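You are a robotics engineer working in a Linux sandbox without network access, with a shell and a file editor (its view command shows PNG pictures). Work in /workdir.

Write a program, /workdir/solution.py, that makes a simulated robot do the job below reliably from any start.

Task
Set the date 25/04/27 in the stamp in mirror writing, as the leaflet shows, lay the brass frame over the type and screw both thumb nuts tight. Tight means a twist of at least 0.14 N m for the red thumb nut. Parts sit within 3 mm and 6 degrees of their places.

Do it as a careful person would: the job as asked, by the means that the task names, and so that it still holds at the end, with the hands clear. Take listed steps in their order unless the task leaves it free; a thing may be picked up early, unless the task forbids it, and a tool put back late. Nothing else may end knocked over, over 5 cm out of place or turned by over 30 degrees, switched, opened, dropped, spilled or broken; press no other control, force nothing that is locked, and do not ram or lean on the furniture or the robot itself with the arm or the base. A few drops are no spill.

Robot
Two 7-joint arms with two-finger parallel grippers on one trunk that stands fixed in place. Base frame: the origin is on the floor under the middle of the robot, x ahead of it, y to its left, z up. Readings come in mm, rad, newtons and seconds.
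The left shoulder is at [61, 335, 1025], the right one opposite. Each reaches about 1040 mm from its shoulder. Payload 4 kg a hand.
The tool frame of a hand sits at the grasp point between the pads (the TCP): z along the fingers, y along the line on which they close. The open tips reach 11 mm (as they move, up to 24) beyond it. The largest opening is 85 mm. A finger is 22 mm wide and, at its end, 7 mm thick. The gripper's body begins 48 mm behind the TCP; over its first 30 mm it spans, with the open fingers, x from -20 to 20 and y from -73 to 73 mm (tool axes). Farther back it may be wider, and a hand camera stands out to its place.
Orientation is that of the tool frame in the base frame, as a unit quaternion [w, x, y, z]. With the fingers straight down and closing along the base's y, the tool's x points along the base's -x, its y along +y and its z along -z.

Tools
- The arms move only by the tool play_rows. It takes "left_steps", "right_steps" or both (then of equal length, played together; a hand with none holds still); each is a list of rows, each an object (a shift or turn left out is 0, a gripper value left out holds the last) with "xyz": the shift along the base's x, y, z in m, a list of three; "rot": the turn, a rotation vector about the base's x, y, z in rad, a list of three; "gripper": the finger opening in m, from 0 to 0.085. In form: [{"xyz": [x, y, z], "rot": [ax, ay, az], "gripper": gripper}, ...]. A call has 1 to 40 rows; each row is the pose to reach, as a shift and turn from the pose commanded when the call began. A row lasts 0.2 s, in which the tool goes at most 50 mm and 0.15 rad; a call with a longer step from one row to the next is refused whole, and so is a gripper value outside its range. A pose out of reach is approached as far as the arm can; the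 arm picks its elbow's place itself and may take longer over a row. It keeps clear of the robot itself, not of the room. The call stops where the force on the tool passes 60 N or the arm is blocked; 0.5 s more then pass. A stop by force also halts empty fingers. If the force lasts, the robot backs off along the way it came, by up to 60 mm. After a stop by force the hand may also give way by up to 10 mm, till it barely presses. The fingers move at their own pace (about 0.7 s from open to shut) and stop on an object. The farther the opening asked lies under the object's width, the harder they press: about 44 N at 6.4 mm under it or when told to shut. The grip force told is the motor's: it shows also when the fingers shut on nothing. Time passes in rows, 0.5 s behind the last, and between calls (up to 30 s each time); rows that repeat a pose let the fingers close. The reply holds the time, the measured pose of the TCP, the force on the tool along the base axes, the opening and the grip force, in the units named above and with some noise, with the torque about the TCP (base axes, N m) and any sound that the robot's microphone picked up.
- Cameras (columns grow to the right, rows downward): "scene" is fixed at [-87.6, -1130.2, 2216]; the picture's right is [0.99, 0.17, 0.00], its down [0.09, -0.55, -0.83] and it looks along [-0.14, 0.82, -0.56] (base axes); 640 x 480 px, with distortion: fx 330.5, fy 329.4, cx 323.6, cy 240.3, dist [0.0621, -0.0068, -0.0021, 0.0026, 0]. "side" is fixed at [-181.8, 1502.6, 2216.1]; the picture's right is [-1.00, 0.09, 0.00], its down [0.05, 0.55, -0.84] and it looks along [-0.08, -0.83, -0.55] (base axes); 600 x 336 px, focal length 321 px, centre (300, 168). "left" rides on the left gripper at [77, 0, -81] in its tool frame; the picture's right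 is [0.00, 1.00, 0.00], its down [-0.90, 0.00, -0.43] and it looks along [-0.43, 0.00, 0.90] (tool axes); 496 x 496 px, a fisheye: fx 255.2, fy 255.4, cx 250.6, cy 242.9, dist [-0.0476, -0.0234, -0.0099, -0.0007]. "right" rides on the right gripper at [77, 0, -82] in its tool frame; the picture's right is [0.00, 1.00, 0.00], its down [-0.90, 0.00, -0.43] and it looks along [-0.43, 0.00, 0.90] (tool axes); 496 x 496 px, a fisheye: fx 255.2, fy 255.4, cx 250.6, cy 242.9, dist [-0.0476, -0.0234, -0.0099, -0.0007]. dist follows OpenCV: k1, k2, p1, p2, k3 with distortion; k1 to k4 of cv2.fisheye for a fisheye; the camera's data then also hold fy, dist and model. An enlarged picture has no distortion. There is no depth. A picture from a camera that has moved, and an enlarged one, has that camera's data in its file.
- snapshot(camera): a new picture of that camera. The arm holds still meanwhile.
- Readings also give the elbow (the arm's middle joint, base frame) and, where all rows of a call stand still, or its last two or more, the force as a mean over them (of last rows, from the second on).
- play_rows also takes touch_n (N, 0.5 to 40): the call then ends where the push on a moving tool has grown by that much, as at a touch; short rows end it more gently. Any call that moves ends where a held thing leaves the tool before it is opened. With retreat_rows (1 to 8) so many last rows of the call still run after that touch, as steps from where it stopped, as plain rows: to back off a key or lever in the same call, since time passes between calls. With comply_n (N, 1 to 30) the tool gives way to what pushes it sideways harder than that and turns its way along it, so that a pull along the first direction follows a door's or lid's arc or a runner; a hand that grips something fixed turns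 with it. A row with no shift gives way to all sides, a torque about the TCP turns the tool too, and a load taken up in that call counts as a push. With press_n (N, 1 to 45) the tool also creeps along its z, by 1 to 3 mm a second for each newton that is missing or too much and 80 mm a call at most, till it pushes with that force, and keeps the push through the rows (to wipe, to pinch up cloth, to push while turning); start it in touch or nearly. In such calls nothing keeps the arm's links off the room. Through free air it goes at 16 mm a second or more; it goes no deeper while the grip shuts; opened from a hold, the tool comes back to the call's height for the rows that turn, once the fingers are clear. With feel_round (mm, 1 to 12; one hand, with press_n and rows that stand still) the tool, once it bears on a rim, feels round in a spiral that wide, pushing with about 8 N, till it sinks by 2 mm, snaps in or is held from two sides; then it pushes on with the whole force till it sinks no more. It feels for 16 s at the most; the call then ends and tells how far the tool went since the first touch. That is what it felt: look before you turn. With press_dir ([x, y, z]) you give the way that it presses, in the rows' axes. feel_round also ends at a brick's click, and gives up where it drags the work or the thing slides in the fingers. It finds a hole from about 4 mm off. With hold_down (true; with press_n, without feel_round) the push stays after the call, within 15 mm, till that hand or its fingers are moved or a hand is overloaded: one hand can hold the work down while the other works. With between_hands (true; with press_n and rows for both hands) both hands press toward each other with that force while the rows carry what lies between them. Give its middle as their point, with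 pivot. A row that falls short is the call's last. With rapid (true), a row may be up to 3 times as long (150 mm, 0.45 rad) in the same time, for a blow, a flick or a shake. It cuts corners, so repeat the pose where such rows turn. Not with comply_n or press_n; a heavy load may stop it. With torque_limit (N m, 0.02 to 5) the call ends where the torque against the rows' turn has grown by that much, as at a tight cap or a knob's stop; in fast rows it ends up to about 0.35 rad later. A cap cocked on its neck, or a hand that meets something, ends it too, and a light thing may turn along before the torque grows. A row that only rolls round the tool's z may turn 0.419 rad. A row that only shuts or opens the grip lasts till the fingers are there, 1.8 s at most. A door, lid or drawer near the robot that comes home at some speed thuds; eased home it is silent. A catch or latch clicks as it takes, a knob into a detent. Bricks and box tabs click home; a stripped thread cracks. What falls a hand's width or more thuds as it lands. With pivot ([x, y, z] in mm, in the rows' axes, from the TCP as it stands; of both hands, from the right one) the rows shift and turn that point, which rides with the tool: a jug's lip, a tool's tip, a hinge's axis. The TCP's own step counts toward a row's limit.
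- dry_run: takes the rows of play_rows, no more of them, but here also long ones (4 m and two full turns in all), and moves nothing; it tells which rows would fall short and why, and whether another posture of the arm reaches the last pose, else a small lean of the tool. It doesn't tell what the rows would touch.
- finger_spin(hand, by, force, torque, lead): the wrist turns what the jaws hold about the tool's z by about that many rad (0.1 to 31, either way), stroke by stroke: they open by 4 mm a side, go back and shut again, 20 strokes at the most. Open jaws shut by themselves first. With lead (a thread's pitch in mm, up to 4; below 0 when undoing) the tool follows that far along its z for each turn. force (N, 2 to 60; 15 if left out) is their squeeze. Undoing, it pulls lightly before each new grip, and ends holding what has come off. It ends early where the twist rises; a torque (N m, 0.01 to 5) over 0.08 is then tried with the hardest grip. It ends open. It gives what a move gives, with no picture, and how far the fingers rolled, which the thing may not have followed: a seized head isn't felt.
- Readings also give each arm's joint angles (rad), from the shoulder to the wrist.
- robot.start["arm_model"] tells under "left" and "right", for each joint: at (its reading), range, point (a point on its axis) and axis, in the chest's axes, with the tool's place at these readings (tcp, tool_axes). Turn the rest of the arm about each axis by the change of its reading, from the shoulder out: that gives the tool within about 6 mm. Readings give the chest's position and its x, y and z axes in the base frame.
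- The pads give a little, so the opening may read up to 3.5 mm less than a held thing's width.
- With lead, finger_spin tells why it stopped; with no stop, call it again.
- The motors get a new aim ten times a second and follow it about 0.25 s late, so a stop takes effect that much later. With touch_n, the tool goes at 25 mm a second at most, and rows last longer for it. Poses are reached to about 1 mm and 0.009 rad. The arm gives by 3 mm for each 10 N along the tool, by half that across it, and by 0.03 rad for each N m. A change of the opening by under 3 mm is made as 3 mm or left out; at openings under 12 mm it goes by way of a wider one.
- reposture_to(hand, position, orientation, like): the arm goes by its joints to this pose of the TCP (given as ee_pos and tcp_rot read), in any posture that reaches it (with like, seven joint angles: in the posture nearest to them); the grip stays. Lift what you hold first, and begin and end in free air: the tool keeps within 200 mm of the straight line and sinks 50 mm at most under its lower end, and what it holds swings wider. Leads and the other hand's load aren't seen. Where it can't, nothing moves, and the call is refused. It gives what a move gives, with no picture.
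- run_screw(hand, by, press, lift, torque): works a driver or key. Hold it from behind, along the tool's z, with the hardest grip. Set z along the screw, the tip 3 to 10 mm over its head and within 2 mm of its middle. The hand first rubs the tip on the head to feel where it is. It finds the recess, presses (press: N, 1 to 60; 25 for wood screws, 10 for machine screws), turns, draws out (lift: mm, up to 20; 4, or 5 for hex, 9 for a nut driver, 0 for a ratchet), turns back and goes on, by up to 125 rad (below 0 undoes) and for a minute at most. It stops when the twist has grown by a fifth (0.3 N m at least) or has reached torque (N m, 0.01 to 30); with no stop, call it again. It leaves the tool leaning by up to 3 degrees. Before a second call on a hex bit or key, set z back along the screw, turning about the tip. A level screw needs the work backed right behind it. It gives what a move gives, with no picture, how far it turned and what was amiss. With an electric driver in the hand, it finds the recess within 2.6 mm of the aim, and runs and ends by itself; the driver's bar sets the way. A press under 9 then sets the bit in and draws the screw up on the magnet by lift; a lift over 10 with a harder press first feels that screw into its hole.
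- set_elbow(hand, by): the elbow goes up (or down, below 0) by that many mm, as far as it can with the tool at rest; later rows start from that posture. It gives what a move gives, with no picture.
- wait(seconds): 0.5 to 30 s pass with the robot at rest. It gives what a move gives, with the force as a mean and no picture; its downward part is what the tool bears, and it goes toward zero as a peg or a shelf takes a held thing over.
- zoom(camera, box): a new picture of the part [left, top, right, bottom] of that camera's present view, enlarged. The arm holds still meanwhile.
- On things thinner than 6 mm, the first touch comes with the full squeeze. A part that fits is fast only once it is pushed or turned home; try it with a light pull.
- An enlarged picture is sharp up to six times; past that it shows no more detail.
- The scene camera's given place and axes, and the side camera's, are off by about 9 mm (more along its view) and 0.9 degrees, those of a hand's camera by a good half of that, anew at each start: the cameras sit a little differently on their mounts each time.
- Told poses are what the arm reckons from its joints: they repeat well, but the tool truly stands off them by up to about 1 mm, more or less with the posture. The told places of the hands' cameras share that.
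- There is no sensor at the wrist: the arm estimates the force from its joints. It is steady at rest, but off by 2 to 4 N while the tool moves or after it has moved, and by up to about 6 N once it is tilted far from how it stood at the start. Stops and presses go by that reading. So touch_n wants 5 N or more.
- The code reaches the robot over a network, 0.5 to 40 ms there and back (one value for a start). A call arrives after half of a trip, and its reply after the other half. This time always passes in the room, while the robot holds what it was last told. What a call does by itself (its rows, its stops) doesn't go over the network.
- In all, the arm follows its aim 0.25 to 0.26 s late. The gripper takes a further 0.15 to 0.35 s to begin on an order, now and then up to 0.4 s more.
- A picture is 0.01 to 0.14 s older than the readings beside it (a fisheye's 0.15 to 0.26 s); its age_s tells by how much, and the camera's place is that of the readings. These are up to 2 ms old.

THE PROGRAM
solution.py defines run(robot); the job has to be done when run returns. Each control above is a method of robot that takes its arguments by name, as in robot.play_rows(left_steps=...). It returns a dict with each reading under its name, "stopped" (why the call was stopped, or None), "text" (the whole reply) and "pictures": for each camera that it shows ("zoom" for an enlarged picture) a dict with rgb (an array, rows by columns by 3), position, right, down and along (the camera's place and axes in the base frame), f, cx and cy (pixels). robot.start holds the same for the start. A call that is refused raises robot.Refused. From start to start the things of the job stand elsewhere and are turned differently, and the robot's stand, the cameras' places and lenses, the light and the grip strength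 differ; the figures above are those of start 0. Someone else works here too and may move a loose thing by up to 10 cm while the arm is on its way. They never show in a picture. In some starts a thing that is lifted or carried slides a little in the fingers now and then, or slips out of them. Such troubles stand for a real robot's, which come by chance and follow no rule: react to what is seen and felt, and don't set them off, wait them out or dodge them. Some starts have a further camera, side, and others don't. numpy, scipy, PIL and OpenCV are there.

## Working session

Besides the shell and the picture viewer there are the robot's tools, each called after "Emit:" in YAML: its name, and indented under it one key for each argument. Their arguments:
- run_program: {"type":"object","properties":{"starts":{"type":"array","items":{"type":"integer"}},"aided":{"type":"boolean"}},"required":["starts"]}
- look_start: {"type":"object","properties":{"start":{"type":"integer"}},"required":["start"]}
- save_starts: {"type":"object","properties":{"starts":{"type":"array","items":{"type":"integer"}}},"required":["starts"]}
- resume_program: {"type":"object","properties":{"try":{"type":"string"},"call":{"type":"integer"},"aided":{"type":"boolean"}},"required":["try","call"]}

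Start 0 reads:
time_s: 0.0
left_ee_pos: [431.6, 428.7, 1077.7]
left_tcp_rot: [0.0, 0.001, 1.0, 0.0]
left_wrist_force: [0.0, 0.0, 0.0]
left_ft_torque: [0.0, 0.0, 0.0]
left_gripper_width: 85.2
left_gripper_force: 0.1
left_joint angles: [0.195, 0.185, 0.565, 1.574, -0.099, 1.41, -2.763]
left_elbow: [141.2, 320.0, 1438.1]
right_ee_pos: [375.1, -26.4, 1076.0]
right_tcp_rot: [0.0, 0.001, 1.0, 0.0]
right_wrist_force: [0.0, 0.0, 0.0]
right_ft_torque: [0.0, 0.0, 0.0]
right_gripper_width: 85.2
right_gripper_force: 0.1
right_joint angles: [0.768, 0.304, 0.005, 1.396, -0.002, 1.44, 2.379]
right_elbow: [154.0, -246.3, 1425.9]
chest position: [-0.0, -0.1, 1025.0]
chest axes: [[1.0, -0.0004, 0.0], [0.0004, 1.0, 0.0], [0.0, 0.0, 1.0]]
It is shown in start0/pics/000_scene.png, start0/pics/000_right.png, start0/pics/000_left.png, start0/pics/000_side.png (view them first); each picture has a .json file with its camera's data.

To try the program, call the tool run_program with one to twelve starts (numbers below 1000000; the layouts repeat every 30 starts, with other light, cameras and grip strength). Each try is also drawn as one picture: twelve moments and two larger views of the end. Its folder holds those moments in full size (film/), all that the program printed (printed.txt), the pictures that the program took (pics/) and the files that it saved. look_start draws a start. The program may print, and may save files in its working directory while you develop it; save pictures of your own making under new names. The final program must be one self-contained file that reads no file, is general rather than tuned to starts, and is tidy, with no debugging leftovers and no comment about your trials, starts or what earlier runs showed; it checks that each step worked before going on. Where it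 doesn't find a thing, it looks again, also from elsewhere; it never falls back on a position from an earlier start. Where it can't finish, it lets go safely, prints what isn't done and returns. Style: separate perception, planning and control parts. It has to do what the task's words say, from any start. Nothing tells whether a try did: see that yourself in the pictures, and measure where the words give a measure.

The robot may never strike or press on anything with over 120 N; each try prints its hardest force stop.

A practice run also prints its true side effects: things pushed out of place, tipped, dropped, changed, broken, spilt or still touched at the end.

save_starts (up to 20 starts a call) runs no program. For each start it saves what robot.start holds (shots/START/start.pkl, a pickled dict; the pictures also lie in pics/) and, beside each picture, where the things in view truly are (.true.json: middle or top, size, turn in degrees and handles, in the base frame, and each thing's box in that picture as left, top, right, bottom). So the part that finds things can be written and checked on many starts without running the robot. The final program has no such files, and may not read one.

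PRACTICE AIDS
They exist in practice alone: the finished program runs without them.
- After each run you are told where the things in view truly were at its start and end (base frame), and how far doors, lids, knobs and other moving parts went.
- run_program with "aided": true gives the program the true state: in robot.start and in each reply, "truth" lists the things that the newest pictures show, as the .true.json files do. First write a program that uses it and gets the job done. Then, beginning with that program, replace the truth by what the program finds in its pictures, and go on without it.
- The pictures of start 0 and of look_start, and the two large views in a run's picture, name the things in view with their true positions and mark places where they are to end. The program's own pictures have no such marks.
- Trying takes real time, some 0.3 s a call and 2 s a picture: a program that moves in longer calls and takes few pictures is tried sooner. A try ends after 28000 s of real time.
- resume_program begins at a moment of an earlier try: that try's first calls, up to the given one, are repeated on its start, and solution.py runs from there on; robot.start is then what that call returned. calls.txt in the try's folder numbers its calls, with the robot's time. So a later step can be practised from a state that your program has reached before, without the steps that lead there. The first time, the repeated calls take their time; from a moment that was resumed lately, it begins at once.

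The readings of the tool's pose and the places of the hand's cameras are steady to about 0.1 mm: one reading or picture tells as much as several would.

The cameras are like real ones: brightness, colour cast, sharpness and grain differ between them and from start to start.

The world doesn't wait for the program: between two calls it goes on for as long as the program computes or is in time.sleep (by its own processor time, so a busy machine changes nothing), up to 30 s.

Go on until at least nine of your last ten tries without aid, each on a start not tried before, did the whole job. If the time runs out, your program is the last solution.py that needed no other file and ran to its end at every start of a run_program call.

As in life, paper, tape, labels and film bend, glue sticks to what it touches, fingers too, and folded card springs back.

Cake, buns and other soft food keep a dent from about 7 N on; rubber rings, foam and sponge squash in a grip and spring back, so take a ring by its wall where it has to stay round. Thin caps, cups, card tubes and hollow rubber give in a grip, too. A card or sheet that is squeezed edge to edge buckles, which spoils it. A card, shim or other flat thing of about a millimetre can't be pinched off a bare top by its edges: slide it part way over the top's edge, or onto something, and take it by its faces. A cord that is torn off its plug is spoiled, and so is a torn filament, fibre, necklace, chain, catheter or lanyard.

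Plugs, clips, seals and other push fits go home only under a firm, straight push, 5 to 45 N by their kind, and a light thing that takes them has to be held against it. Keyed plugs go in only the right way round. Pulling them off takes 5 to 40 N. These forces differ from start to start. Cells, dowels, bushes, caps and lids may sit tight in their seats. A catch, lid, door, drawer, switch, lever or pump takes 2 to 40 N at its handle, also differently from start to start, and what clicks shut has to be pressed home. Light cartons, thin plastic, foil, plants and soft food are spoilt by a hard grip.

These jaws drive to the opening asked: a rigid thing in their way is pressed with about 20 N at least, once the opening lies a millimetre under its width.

```bash
cd /workdir; ls -laR . | head -50; cat start0/pics/*.json | head -150; nproc; free -g
```

```text
.:
total 16
drwxr-xr-x  4 agent agent 4096 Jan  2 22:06 .
drwxr-xr-x 22 root  root  4096 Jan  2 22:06 ..
drwxr-xr-x  2 agent agent 4096 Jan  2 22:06 pics
drwxr-xr-x  3 agent agent 4096 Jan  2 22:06 start0

./pics:
total 8
drwxr-xr-x 2 agent agent 4096 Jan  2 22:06 .
drwxr-xr-x 4 agent agent 4096 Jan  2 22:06 ..

./start0:
total 12
drwxr-xr-x 3 agent agent 4096 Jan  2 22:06 .
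drwxr-xr-x 4 agent agent 4096 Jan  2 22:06 ..
drwxr-xr-x 2 agent agent 4096 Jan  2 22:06 pics

./start0/pics:
total 1572
drwxr-xr-x 2 agent agent   4096 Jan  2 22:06 .
drwxr-xr-x 3 agent agent   4096 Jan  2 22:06 ..
-rw-r--r-- 1 agent agent    272 Jan  1  1970 000_left.json
-rw-r--r-- 1 agent agent 369753 Jan  1  1970 000_left.png
-rw-r--r-- 1 agent agent    272 Jan  1  1970 000_right.json
-rw-r--r-- 1 agent agent 378402 Jan  1  1970 000_right.png
-rw-r--r-- 1 agent agent    276 Jan  1  1970 000_scene.json
-rw-r--r-- 1 agent agent 485627 Jan  1  1970 000_scene.png
-rw-r--r-- 1 agent agent    197 Jan  1  1970 000_side.json
-rw-r--r-- 1 agent agent 341314 Jan  1  1970 000_side.png
{"position": [354.7, 429.0, 1158.7], "right": [0.0004, 1.0, 0.0008], "down": [0.9026, -0.0007, 0.4305], "along": [0.4305, 0.0005, -0.9026], "f": 255.2, "cx": 250.6, "cy": 242.9, "fy": 255.4, "dist": [-0.0476, -0.0234, -0.0099, -0.0007], "model": "fisheye", "age_s": 0.248}{"position": [298.0, -26.3, 1157.5], "right": [0.0001, 1.0, 0.0008], "down": [0.9029, -0.0005, 0.4299], "along": [0.4299, 0.0007, -0.9029], "f": 255.2, "cx": 250.6, "cy": 242.9, "fy": 255.4, "dist": [-0.0476, -0.0234, -0.0099, -0.0007], "model": "fisheye", "age_s": 0.228}{"position": [-87.6, -1130.2, 2216.0], "right": [0.9858, 0.1681, 0.0], "down": [0.0944, -0.5535, -0.8275], "along": [-0.1391, 0.8157, -0.5615], "f": 330.5, "cx": 323.6, "cy": 240.3, "fy": 329.4, "dist": [0.0621, -0.0068, -0.0021, 0.0026, 0], "model": "radial", "age_s": 0.077}{"position": [-181.8, 1502.6, 2216.1], "right": [-0.9956, 0.0935, 0.0], "down": [0.0513, 0.546, -0.8362], "along": [-0.0782, -0.8326, -0.5484], "f": 321.3, "cx": 300.0, "cy": 168.0, "age_s": 0.078}2
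               total        used        free      shared  buff/cache   available
Mem:               3           0           3           0           0           3
Swap:              0           0           0
```

View /workdir/start0/pics/000_scene.png

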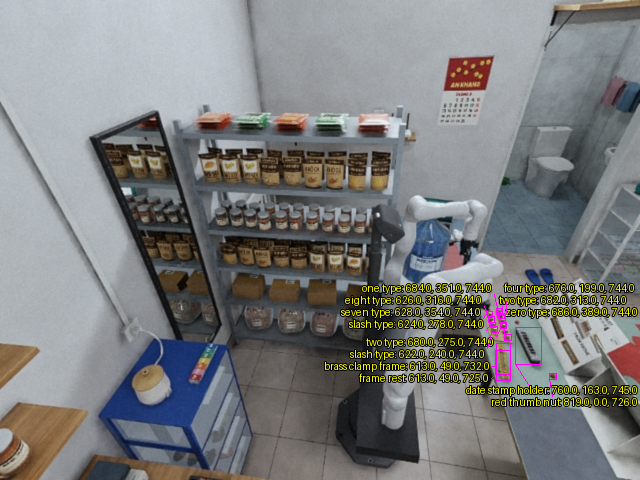

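View /workdir/start0/pics/000_right.png

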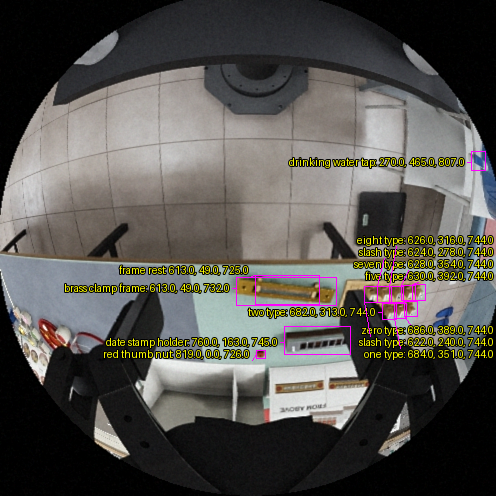

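View /workdir/start0/pics/000_left.png

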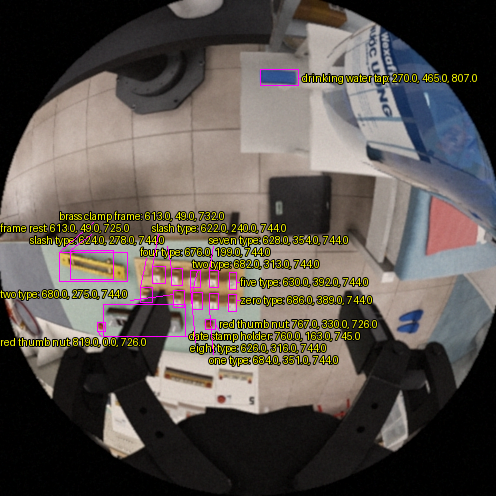

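View /workdir/start0/pics/000_side.png

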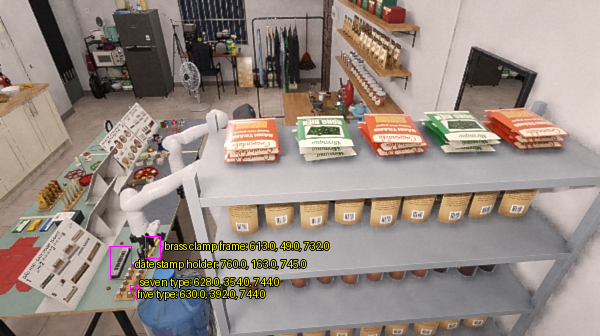

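Emit:
save_starts:
  starts: [0,1,2,3,4,5,6,7,8,9,10,11,12,13,14,15,16,17,18,19]

```text
shots/0: start.pkl, pics/000_scene.true.json, pics/000_right.true.json, pics/000_left.true.json, pics/000_side.true.json
shots/1: start.pkl, pics/000_scene.true.json, pics/000_right.true.json, pics/000_left.true.json, pics/000_side.true.json
shots/2: start.pkl, pics/000_scene.true.json, pics/000_right.true.json, pics/000_left.true.json, pics/000_side.true.json
shots/3: start.pkl, pics/000_scene.true.json, pics/000_right.true.json, pics/000_left.true.json, pics/000_side.true.json
shots/4: start.pkl, pics/000_scene.true.json, pics/000_right.true.json, pics/000_left.true.json, pics/000_side.true.json
shots/5: start.pkl, pics/000_scene.true.json, pics/000_right.true.json, pics/000_left.true.json, pics/000_side.true.json
shots/6: start.pkl, pics/000_scene.true.json, pics/000_right.true.json, pics/000_left.true.json, pics/000_side.true.json
shots/7: start.pkl, pics/000_scene.true.json, pics/000_right.true.json, pics/000_left.true.json, pics/000_side.true.json
shots/8: start.pkl, pics/000_scene.true.json, pics/000_right.true.json, pics/000_left.true.json, pics/000_side.true.json
shots/9: start.pkl, pics/000_scene.true.json, pics/000_right.true.json, pics/000_left.true.json, pics/000_side.true.json
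shots/10: start.pkl, pics/000_scene.true.json, pics/000_right.true.json, pics/000_left.true.json, pics/000_side.true.json
shots/11: start.pkl, pics/000_scene.true.json, pics/000_right.true.json, pics/000_left.true.json, pics/000_side.true.json
shots/12: start.pkl, pics/000_scene.true.json, pics/000_right.true.json, pics/000_left.true.json, pics/000_side.true.json
shots/13: start.pkl, pics/000_scene.true.json, pics/000_right.true.json, pics/000_left.true.json, pics/000_side.true.json
shots/14: start.pkl, pics/000_scene.true.json, pics/000_right.true.json, pics/000_left.true.json, pics/000_side.true.json
shots/15: start.pkl, pics/000_scene.true.json, pics/000_right.true.json, pics/000_left.true.json, pics/000_side.true.json
shots/16: start.pkl, pics/000_scene.true.json, pics/000_right.true.json, pics/000_left.true.json, pics/000_side.true.json
shots/17: start.pkl, pics/000_scene.true.json, pics/000_right.true.json, pics/000_left.true.json, pics/000_side.true.json
shots/18: start.pkl, pics/000_scene.true.json, pics/000_right.true.json, pics/000_left.true.json, pics/000_side.true.json
shots/19: start.pkl, pics/000_scene.true.json, pics/000_right.true.json, pics/000_left.true.json, pics/000_side.true.json
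```

Emit:
save_starts:
  starts: [20,21,22,23,24,25,26,27,28,29]

```text
shots/20: start.pkl, pics/000_scene.true.json, pics/000_right.true.json, pics/000_left.true.json, pics/000_side.true.json
shots/21: start.pkl, pics/000_scene.true.json, pics/000_right.true.json, pics/000_left.true.json, pics/000_side.true.json
shots/22: start.pkl, pics/000_scene.true.json, pics/000_right.true.json, pics/000_left.true.json, pics/000_side.true.json
shots/23: start.pkl, pics/000_scene.true.json, pics/000_right.true.json, pics/000_left.true.json, pics/000_side.true.json
shots/24: start.pkl, pics/000_scene.true.json, pics/000_right.true.json, pics/000_left.true.json, pics/000_side.true.json
shots/25: start.pkl, pics/000_scene.true.json, pics/000_right.true.json, pics/000_left.true.json, pics/000_side.true.json
shots/26: start.pkl, pics/000_scene.true.json, pics/000_right.true.json, pics/000_left.true.json, pics/000_side.true.json
shots/27: start.pkl, pics/000_scene.true.json, pics/000_right.true.json, pics/000_left.true.json, pics/000_side.true.json
shots/28: start.pkl, pics/000_scene.true.json, pics/000_right.true.json, pics/000_left.true.json, pics/000_side.true.json
shots/29: start.pkl, pics/000_scene.true.json, pics/000_right.true.json, pics/000_left.true.json, pics/000_side.true.json
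```

```bash
cd /workdir; ls -R shots/0; cat shots/0/pics/000_left.true.json; echo; cat shots/0/pics/000_right.true.json; python3 -c "
import pickle
d=pickle.load(open('shots/0/start.pkl','rb'))
for k,v in d.items():
    if k!='pictures': print(k, v)
for k,v in d['pictures'].items(): print(k, {a:(b if a!='rgb' else b.shape) for a,b in v.items()})
"; python3 -c "import cv2, scipy, numpy; print(cv2.__version__, scipy.__version__, numpy.__version__)"; pip list 2>/dev/null; fc-list | head -30
```

```text
shots/0:
pics
start.pkl

shots/0/pics:
000_left.json
000_left.png
000_left.true.json
000_right.json
000_right.png
000_right.true.json
000_scene.json
000_scene.png
000_scene.true.json
000_side.json
000_side.png
000_side.true.json
{"time_s": 0.0, "things": [{"name": "date stamp holder", "centre": [760.0, 163.0, 745.0], "size": [208.0, 44.0, 51.0], "yaw": 92.0, "tilt": 0, "foot_top_z": [720.0, 771.0], "box": [103, 304, 185, 336]}, {"name": "zero type", "centre": [686.0, 389.0, 744.0], "size": [14.0, 23.0, 32.0], "yaw": -93.0, "tilt": 0, "foot_top_z": [728.0, 760.0], "box": [228, 294, 236, 311]}, {"name": "two type", "centre": [682.0, 313.0, 744.0], "size": [14.0, 23.0, 32.0], "yaw": -93.0, "tilt": 0, "foot_top_z": [728.0, 760.0], "box": [192, 292, 202, 309]}, {"name": "two type", "centre": [680.0, 275.0, 744.0], "size": [14.0, 23.0, 32.0], "yaw": -93.0, "tilt": 0, "foot_top_z": [728.0, 760.0], "box": [173, 290, 184, 307]}, {"name": "four type", "centre": [676.0, 199.0, 744.0], "size": [14.0, 23.0, 32.0], "yaw": -93.0, "tilt": 0, "foot_top_z": [728.0, 760.0], "box": [140, 287, 152, 302]}, {"name": "five type", "centre": [630.0, 392.0, 744.0], "size": [14.0, 23.0, 32.0], "yaw": -93.0, "tilt": 0, "foot_top_z": [728.0, 760.0], "box": [229, 272, 236, 289]}, {"name": "seven type", "centre":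 [628.0, 354.0, 744.0], "size": [14.0, 23.0, 32.0], "yaw": -93.0, "tilt": 0, "foot_top_z": [728.0, 760.0], "box": [209, 270, 218, 287]}, {"name": "slash type", "centre": [624.0, 278.0, 744.0], "size": [14.0, 23.0, 32.0], "yaw": -93.0, "tilt": 0, "foot_top_z": [728.0, 760.0], "box": [171, 268, 182, 285]}, {"name": "slash type", "centre": [622.0, 240.0, 744.0], "size": [14.0, 23.0, 32.0], "yaw": -93.0, "tilt": 0, "foot_top_z": [728.0, 760.0], "box": [152, 266, 165, 283]}, {"name": "brass clamp frame", "centre": [613.0, 49.0, 732.0], "size": [208.0, 36.0, 5.0], "yaw": -99.0, "tilt": 0, "foot_top_z": [730.0, 735.0], "box": [59, 252, 127, 281]}, {"name": "red thumb nut", "centre": [767.0, 330.0, 726.0], "size": [21.0, 21.0, 12.0], "yaw": -19.0, "tilt": 0, "foot_top_z": [720.0, 732.0], "box": [205, 319, 215, 329]}, {"name": "red thumb nut", "centre": [819.0, 0.0, 726.0], "size": [21.0, 21.0, 12.0], "yaw": 159.0, "tilt": 0, "foot_top_z": [720.0, 732.0], "box": [97, 322, 105, 331]}, {"name": "drinking water tap", "centre": [270.0, 465.0, 807.0], "handles": [[270.0, 452.0, 811.0]], "moves": "turns", "axis": [1.0, 0.0, 0.0], "pivot": [270.0, 487.0, 807.0], "now": 0.0, "shut_open": [0.0, 25.0], "box": [260, 69, 298, 85]}, {"name": "eight type", "centre": [626.0, 316.0, 744.0], "size": [14.0, 23.0, 32.0], "yaw": -93.0, "tilt": 0, "foot_top_z": [728.0, 760.0], "box": [190, 270, 200, 287]}, {"name": "one type", "centre": [684.0, 351.0, 744.0], "size": [14.0, 23.0, 32.0], "yaw": -93.0, "tilt": 0, "foot_top_z": [728.0, 760.0], "box": [209, 293, 218, 309]}, {"name": "frame rest", "centre": [613.0, 49.0, 725.0], "size": [128.0, 50.0, 10.0], "yaw": -99.0, "tilt": 0, "foot_top_z": [720.0, 730.0], "box": [70, 250, 113, 279]}]}
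{"time_s": 0.0, "things": [{"name": "date stamp holder", "centre": [760.0, 163.0, 745.0], "size": [208.0, 44.0, 51.0], "yaw": 92.0, "tilt": 0, "foot_top_z": [720.0, 771.0], "box": [284, 326, 350, 354]}, {"name": "zero type", "centre": [686.0, 389.0, 744.0], "size": [14.0, 23.0, 32.0], "yaw": -93.0, "tilt": 0, "foot_top_z": [728.0, 760.0], "box": [404, 301, 417, 316]}, {"name": "two type", "centre": [682.0, 313.0, 744.0], "size": [14.0, 23.0, 32.0], "yaw": -93.0, "tilt": 0, "foot_top_z": [728.0, 760.0], "box": [382, 303, 396, 319]}, {"name": "two type", "centre": [680.0, 275.0, 744.0], "size": [14.0, 23.0, 32.0], "yaw": -93.0, "tilt": 0, "foot_top_z": [728.0, 760.0]}, {"name": "four type", "centre": [676.0, 199.0, 744.0], "size": [14.0, 23.0, 32.0], "yaw": -93.0, "tilt": 0, "foot_top_z": [728.0, 760.0]}, {"name": "five type", "centre": [630.0, 392.0, 744.0], "size": [14.0, 23.0, 32.0], "yaw": -93.0, "tilt": 0, "foot_top_z": [728.0, 760.0], "box": [412, 284, 425, 300]}, {"name": "seven type", "centre": [628.0, 354.0, 744.0], "size": [14.0, 23.0, 32.0], "yaw": -93.0, "tilt": 0, "foot_top_z": [728.0, 760.0], "box": [401, 285, 415, 300]}, {"name": "slash type", "centre": [624.0, 278.0, 744.0], "size": [14.0, 23.0, 32.0], "yaw": -93.0, "tilt": 0, "foot_top_z": [728.0, 760.0], "box": [377, 286, 391, 302]}, {"name": "slash type", "centre": [622.0, 240.0, 744.0], "size": [14.0, 23.0, 32.0], "yaw": -93.0, "tilt": 0, "foot_top_z": [728.0, 760.0], "box": [364, 286, 377, 302]}, {"name": "brass clamp frame", "centre": [613.0, 49.0, 732.0], "size": [208.0, 36.0, 5.0], "yaw": -99.0, "tilt": 0, "foot_top_z": [730.0, 735.0], "box": [236, 277, 336, 305]}, {"name": "red thumb nut", "centre": [767.0, 330.0, 726.0], "size": [21.0, 21.0, 12.0], "yaw": -19.0, "tilt": 0, "foot_top_z": [720.0, 732.0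]}, {"name": "red thumb nut", "centre": [819.0, 0.0, 726.0], "size": [21.0, 21.0, 12.0], "yaw": 159.0, "tilt": 0, "foot_top_z": [720.0, 732.0], "box": [256, 350, 265, 358]}, {"name": "drinking water tap", "centre": [270.0, 465.0, 807.0], "handles": [[270.0, 452.0, 811.0]], "moves": "turns", "axis": [1.0, 0.0, 0.0], "pivot": [270.0, 487.0, 807.0], "now": 0.0, "shut_open": [0.0, 25.0], "box": [471, 151, 485, 170]}, {"name": "eight type", "centre": [626.0, 316.0, 744.0], "size": [14.0, 23.0, 32.0], "yaw": -93.0, "tilt": 0, "foot_top_z": [728.0, 760.0], "box": [389, 286, 403, 302]}, {"name": "one type", "centre": [684.0, 351.0, 744.0], "size": [14.0, 23.0, 32.0], "yaw": -93.0, "tilt": 0, "foot_top_z": [728.0, 760.0], "box": [394, 303, 406, 318]}, {"name": "frame rest", "centre": [613.0, 49.0, 725.0], "size": [128.0, 50.0, 10.0], "yaw": -99.0, "tilt": 0, "foot_top_z": [720.0, 730.0], "box": [255, 275, 319, 304]}]}stopped None
text time_s: 0.0
left_ee_pos: [431.6, 428.7, 1077.7]
left_tcp_rot: [0.0, 0.001, 1.0, 0.0]
left_wrist_force: [0.0, 0.0, 0.0]
left_ft_torque: [0.0, 0.0, 0.0]
left_gripper_width: 85.2
left_gripper_force: 0.1
left_joint angles: [0.195, 0.185, 0.565, 1.574, -0.099, 1.41, -2.763]
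left_elbow: [141.2, 320.0, 1438.1]
right_ee_pos: [375.1, -26.4, 1076.0]
right_tcp_rot: [0.0, 0.001, 1.0, 0.0]
right_wrist_force: [0.0, 0.0, 0.0]
right_ft_torque: [0.0, 0.0, 0.0]
right_gripper_width: 85.2
right_gripper_force: 0.1
right_joint angles: [0.768, 0.304, 0.005, 1.396, -0.002, 1.44, 2.379]
right_elbow: [154.0, -246.3, 1425.9]
chest position: [-0.0, -0.1, 1025.0]
chest axes: [[1.0, -0.0004, 0.0], [0.0004, 1.0, 0.0], [0.0, 0.0, 1.0]]
time_s 0.0
left_ee_pos [431.6, 428.7, 1077.7]
left_tcp_rot [0.0, 0.001, 1.0, 0.0]
left_wrist_force [0.0, 0.0, 0.0]
left_ft_torque [0.0, 0.0, 0.0]
left_gripper_width 85.2
left_gripper_force 0.1
left_joint angles [0.195, 0.185, 0.565, 1.574, -0.099, 1.41, -2.763]
left_elbow [141.2, 320.0, 1438.1]
right_ee_pos [375.1, -26.4, 1076.0]
right_tcp_rot [0.0, 0.001, 1.0, 0.0]
right_wrist_force [0.0, 0.0, 0.0]
right_ft_torque [0.0, 0.0, 0.0]
right_gripper_width 85.2
right_gripper_force 0.1
right_joint angles [0.768, 0.304, 0.005, 1.396, -0.002, 1.44, 2.379]
right_elbow [154.0, -246.3, 1425.9]
chest position [-0.0, -0.1, 1025.0]
chest axes [[1.0, -0.0004, 0.0], [0.0004, 1.0, 0.0], [0.0, 0.0, 1.0]]
arm_model {'left': {'at': [0.19565, 0.18535, 0.56549, 1.57446, -0.09983, 1.41075, -2.76268], 'range': [[-3.05433, 3.05433], [-2.19911, 2.19911], [-3.05433, 3.05433], [0.03491, 2.53073], [-3.05433, 3.05433], [-2.04204, 2.04204], [-3.05433, 3.05433]], 'point': [[60.0, 330.0, -128.4], [61.0, 335.3, 0.0], [100.3, 334.0, 206.8], [140.6, 320.5, 412.9], [334.1, 390.5, 379.1], [431.4, 429.0, 362.3], [431.5, 428.9, 194.8]], 'axis': [[0.0, 0.0, -1.0], [0.1944, 0.9809, 0.0], [0.1808, -0.0358, 0.9829], [-0.3525, 0.9306, 0.0988], [0.9175, 0.3645, -0.1592], [-0.3691, 0.9294, 0.0003], [0.0002, 0.0004, -1.0]], 'slides': [False, False, False, False, False, False, False],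 'tcp': [431.5, 429.0, 52.8], 'tool_axes': [[-1.0, 0.0008, -0.0002], [0.0008, 1.0, 0.0004], [0.0002, 0.0004, -1.0]]}, 'right': {'at': [0.7676, 0.30386, 0.00524, 1.39696, -0.00209, 1.44059, 2.37853], 'range': [[-3.05433, 3.05433], [-2.19911, 2.19911], [-3.05433, 3.05433], [0.03491, 2.53073], [-3.05433, 3.05433], [-2.04204, 2.04204], [-3.05433, 3.05433]], 'point': [[60.0, -330.0, -128.4], [63.7, -333.9, 0.0], [113.5, -294.7, 200.7], [154.4, -246.4, 401.5], [299.4, -99.1, 374.4], [375.3, -26.4, 360.7], [375.1, -26.2, 193.2]], 'axis': [[0.0, 0.0, 1.0], [-0.6944, 0.7196, 0.0], [-0.2153, -0.2078, -0.9542], [-0.6908, 0.7231, -0.0016], [-0.7171, -0.6848, 0.1297], [-0.6906, 0.7233, 0.0005], [0.0002, -0.0005, 1.0]], 'slides': [False, False, False, False, False, False, False], 'tcp': [375.1, -26.1, 51.2], 'tool_axes': [[-1.0, 0.0008, 0.0002], [0.0008, 1.0, 0.0005], [-0.0002, 0.0005, -1.0]]}}
scene {'position': array([  -87.6, -1130.2,  2216. ]), 'right': array([0.9858, 0.1681, 0.    ]), 'down': array([ 0.0944, -0.5535, -0.8275]), 'along': array([-0.1391,  0.8157, -0.5615]), 'f': 330.5, 'cx': 323.6, 'cy': 240.3, 'fy': 329.4, 'dist': array([ 0.0621, -0.0068, -0.0021,  0.0026,  0.    ]), 'model': 'radial', 'age_s': 0.077, 'rgb': (480, 640, 3)}
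right {'position': array([ 298. ,  -26.3, 1157.5]), 'right': array([1.e-04, 1.e+00, 8.e-04]), 'down': array([ 9.029e-01, -5.000e-04,  4.299e-01]), 'along': array([ 4.299e-01,  7.000e-04, -9.029e-01]), 'f': 255.2, 'cx': 250.6, 'cy': 242.9, 'fy': 255.4, 'dist': array([-0.0476, -0.0234, -0.0099, -0.0007]), 'model': 'fisheye', 'age_s': 0.228, 'rgb': (496, 496, 3)}
left {'position': array([ 354.7,  429. , 1158.7]), 'right': array([4.e-04, 1.e+00, 8.e-04]), 'down': array([ 9.026e-01, -7.000e-04,  4.305e-01]), 'along': array([ 4.305e-01,  5.000e-04, -9.026e-01]), 'f': 255.2, 'cx': 250.6, 'cy': 242.9, 'fy': 255.4, 'dist': array([-0.0476, -0.0234, -0.0099, -0.0007]), 'model': 'fisheye', 'age_s': 0.248, 'rgb': (496, 496, 3)}
side {'position': array([-181.8, 1502.6, 2216.1]), 'right': array([-0.9956,  0.0935,  0.    ]), 'down': array([ 0.0513,  0.546 , -0.8362]), 'along': array([-0.0782, -0.8326, -0.5484]), 'f': 321.3, 'cx': 300.0, 'cy': 168.0, 'age_s': 0.078, 'rgb': (336, 600, 3)}
4.12.0 1.16.1 2.3.5bash: fc-list: command not found
```

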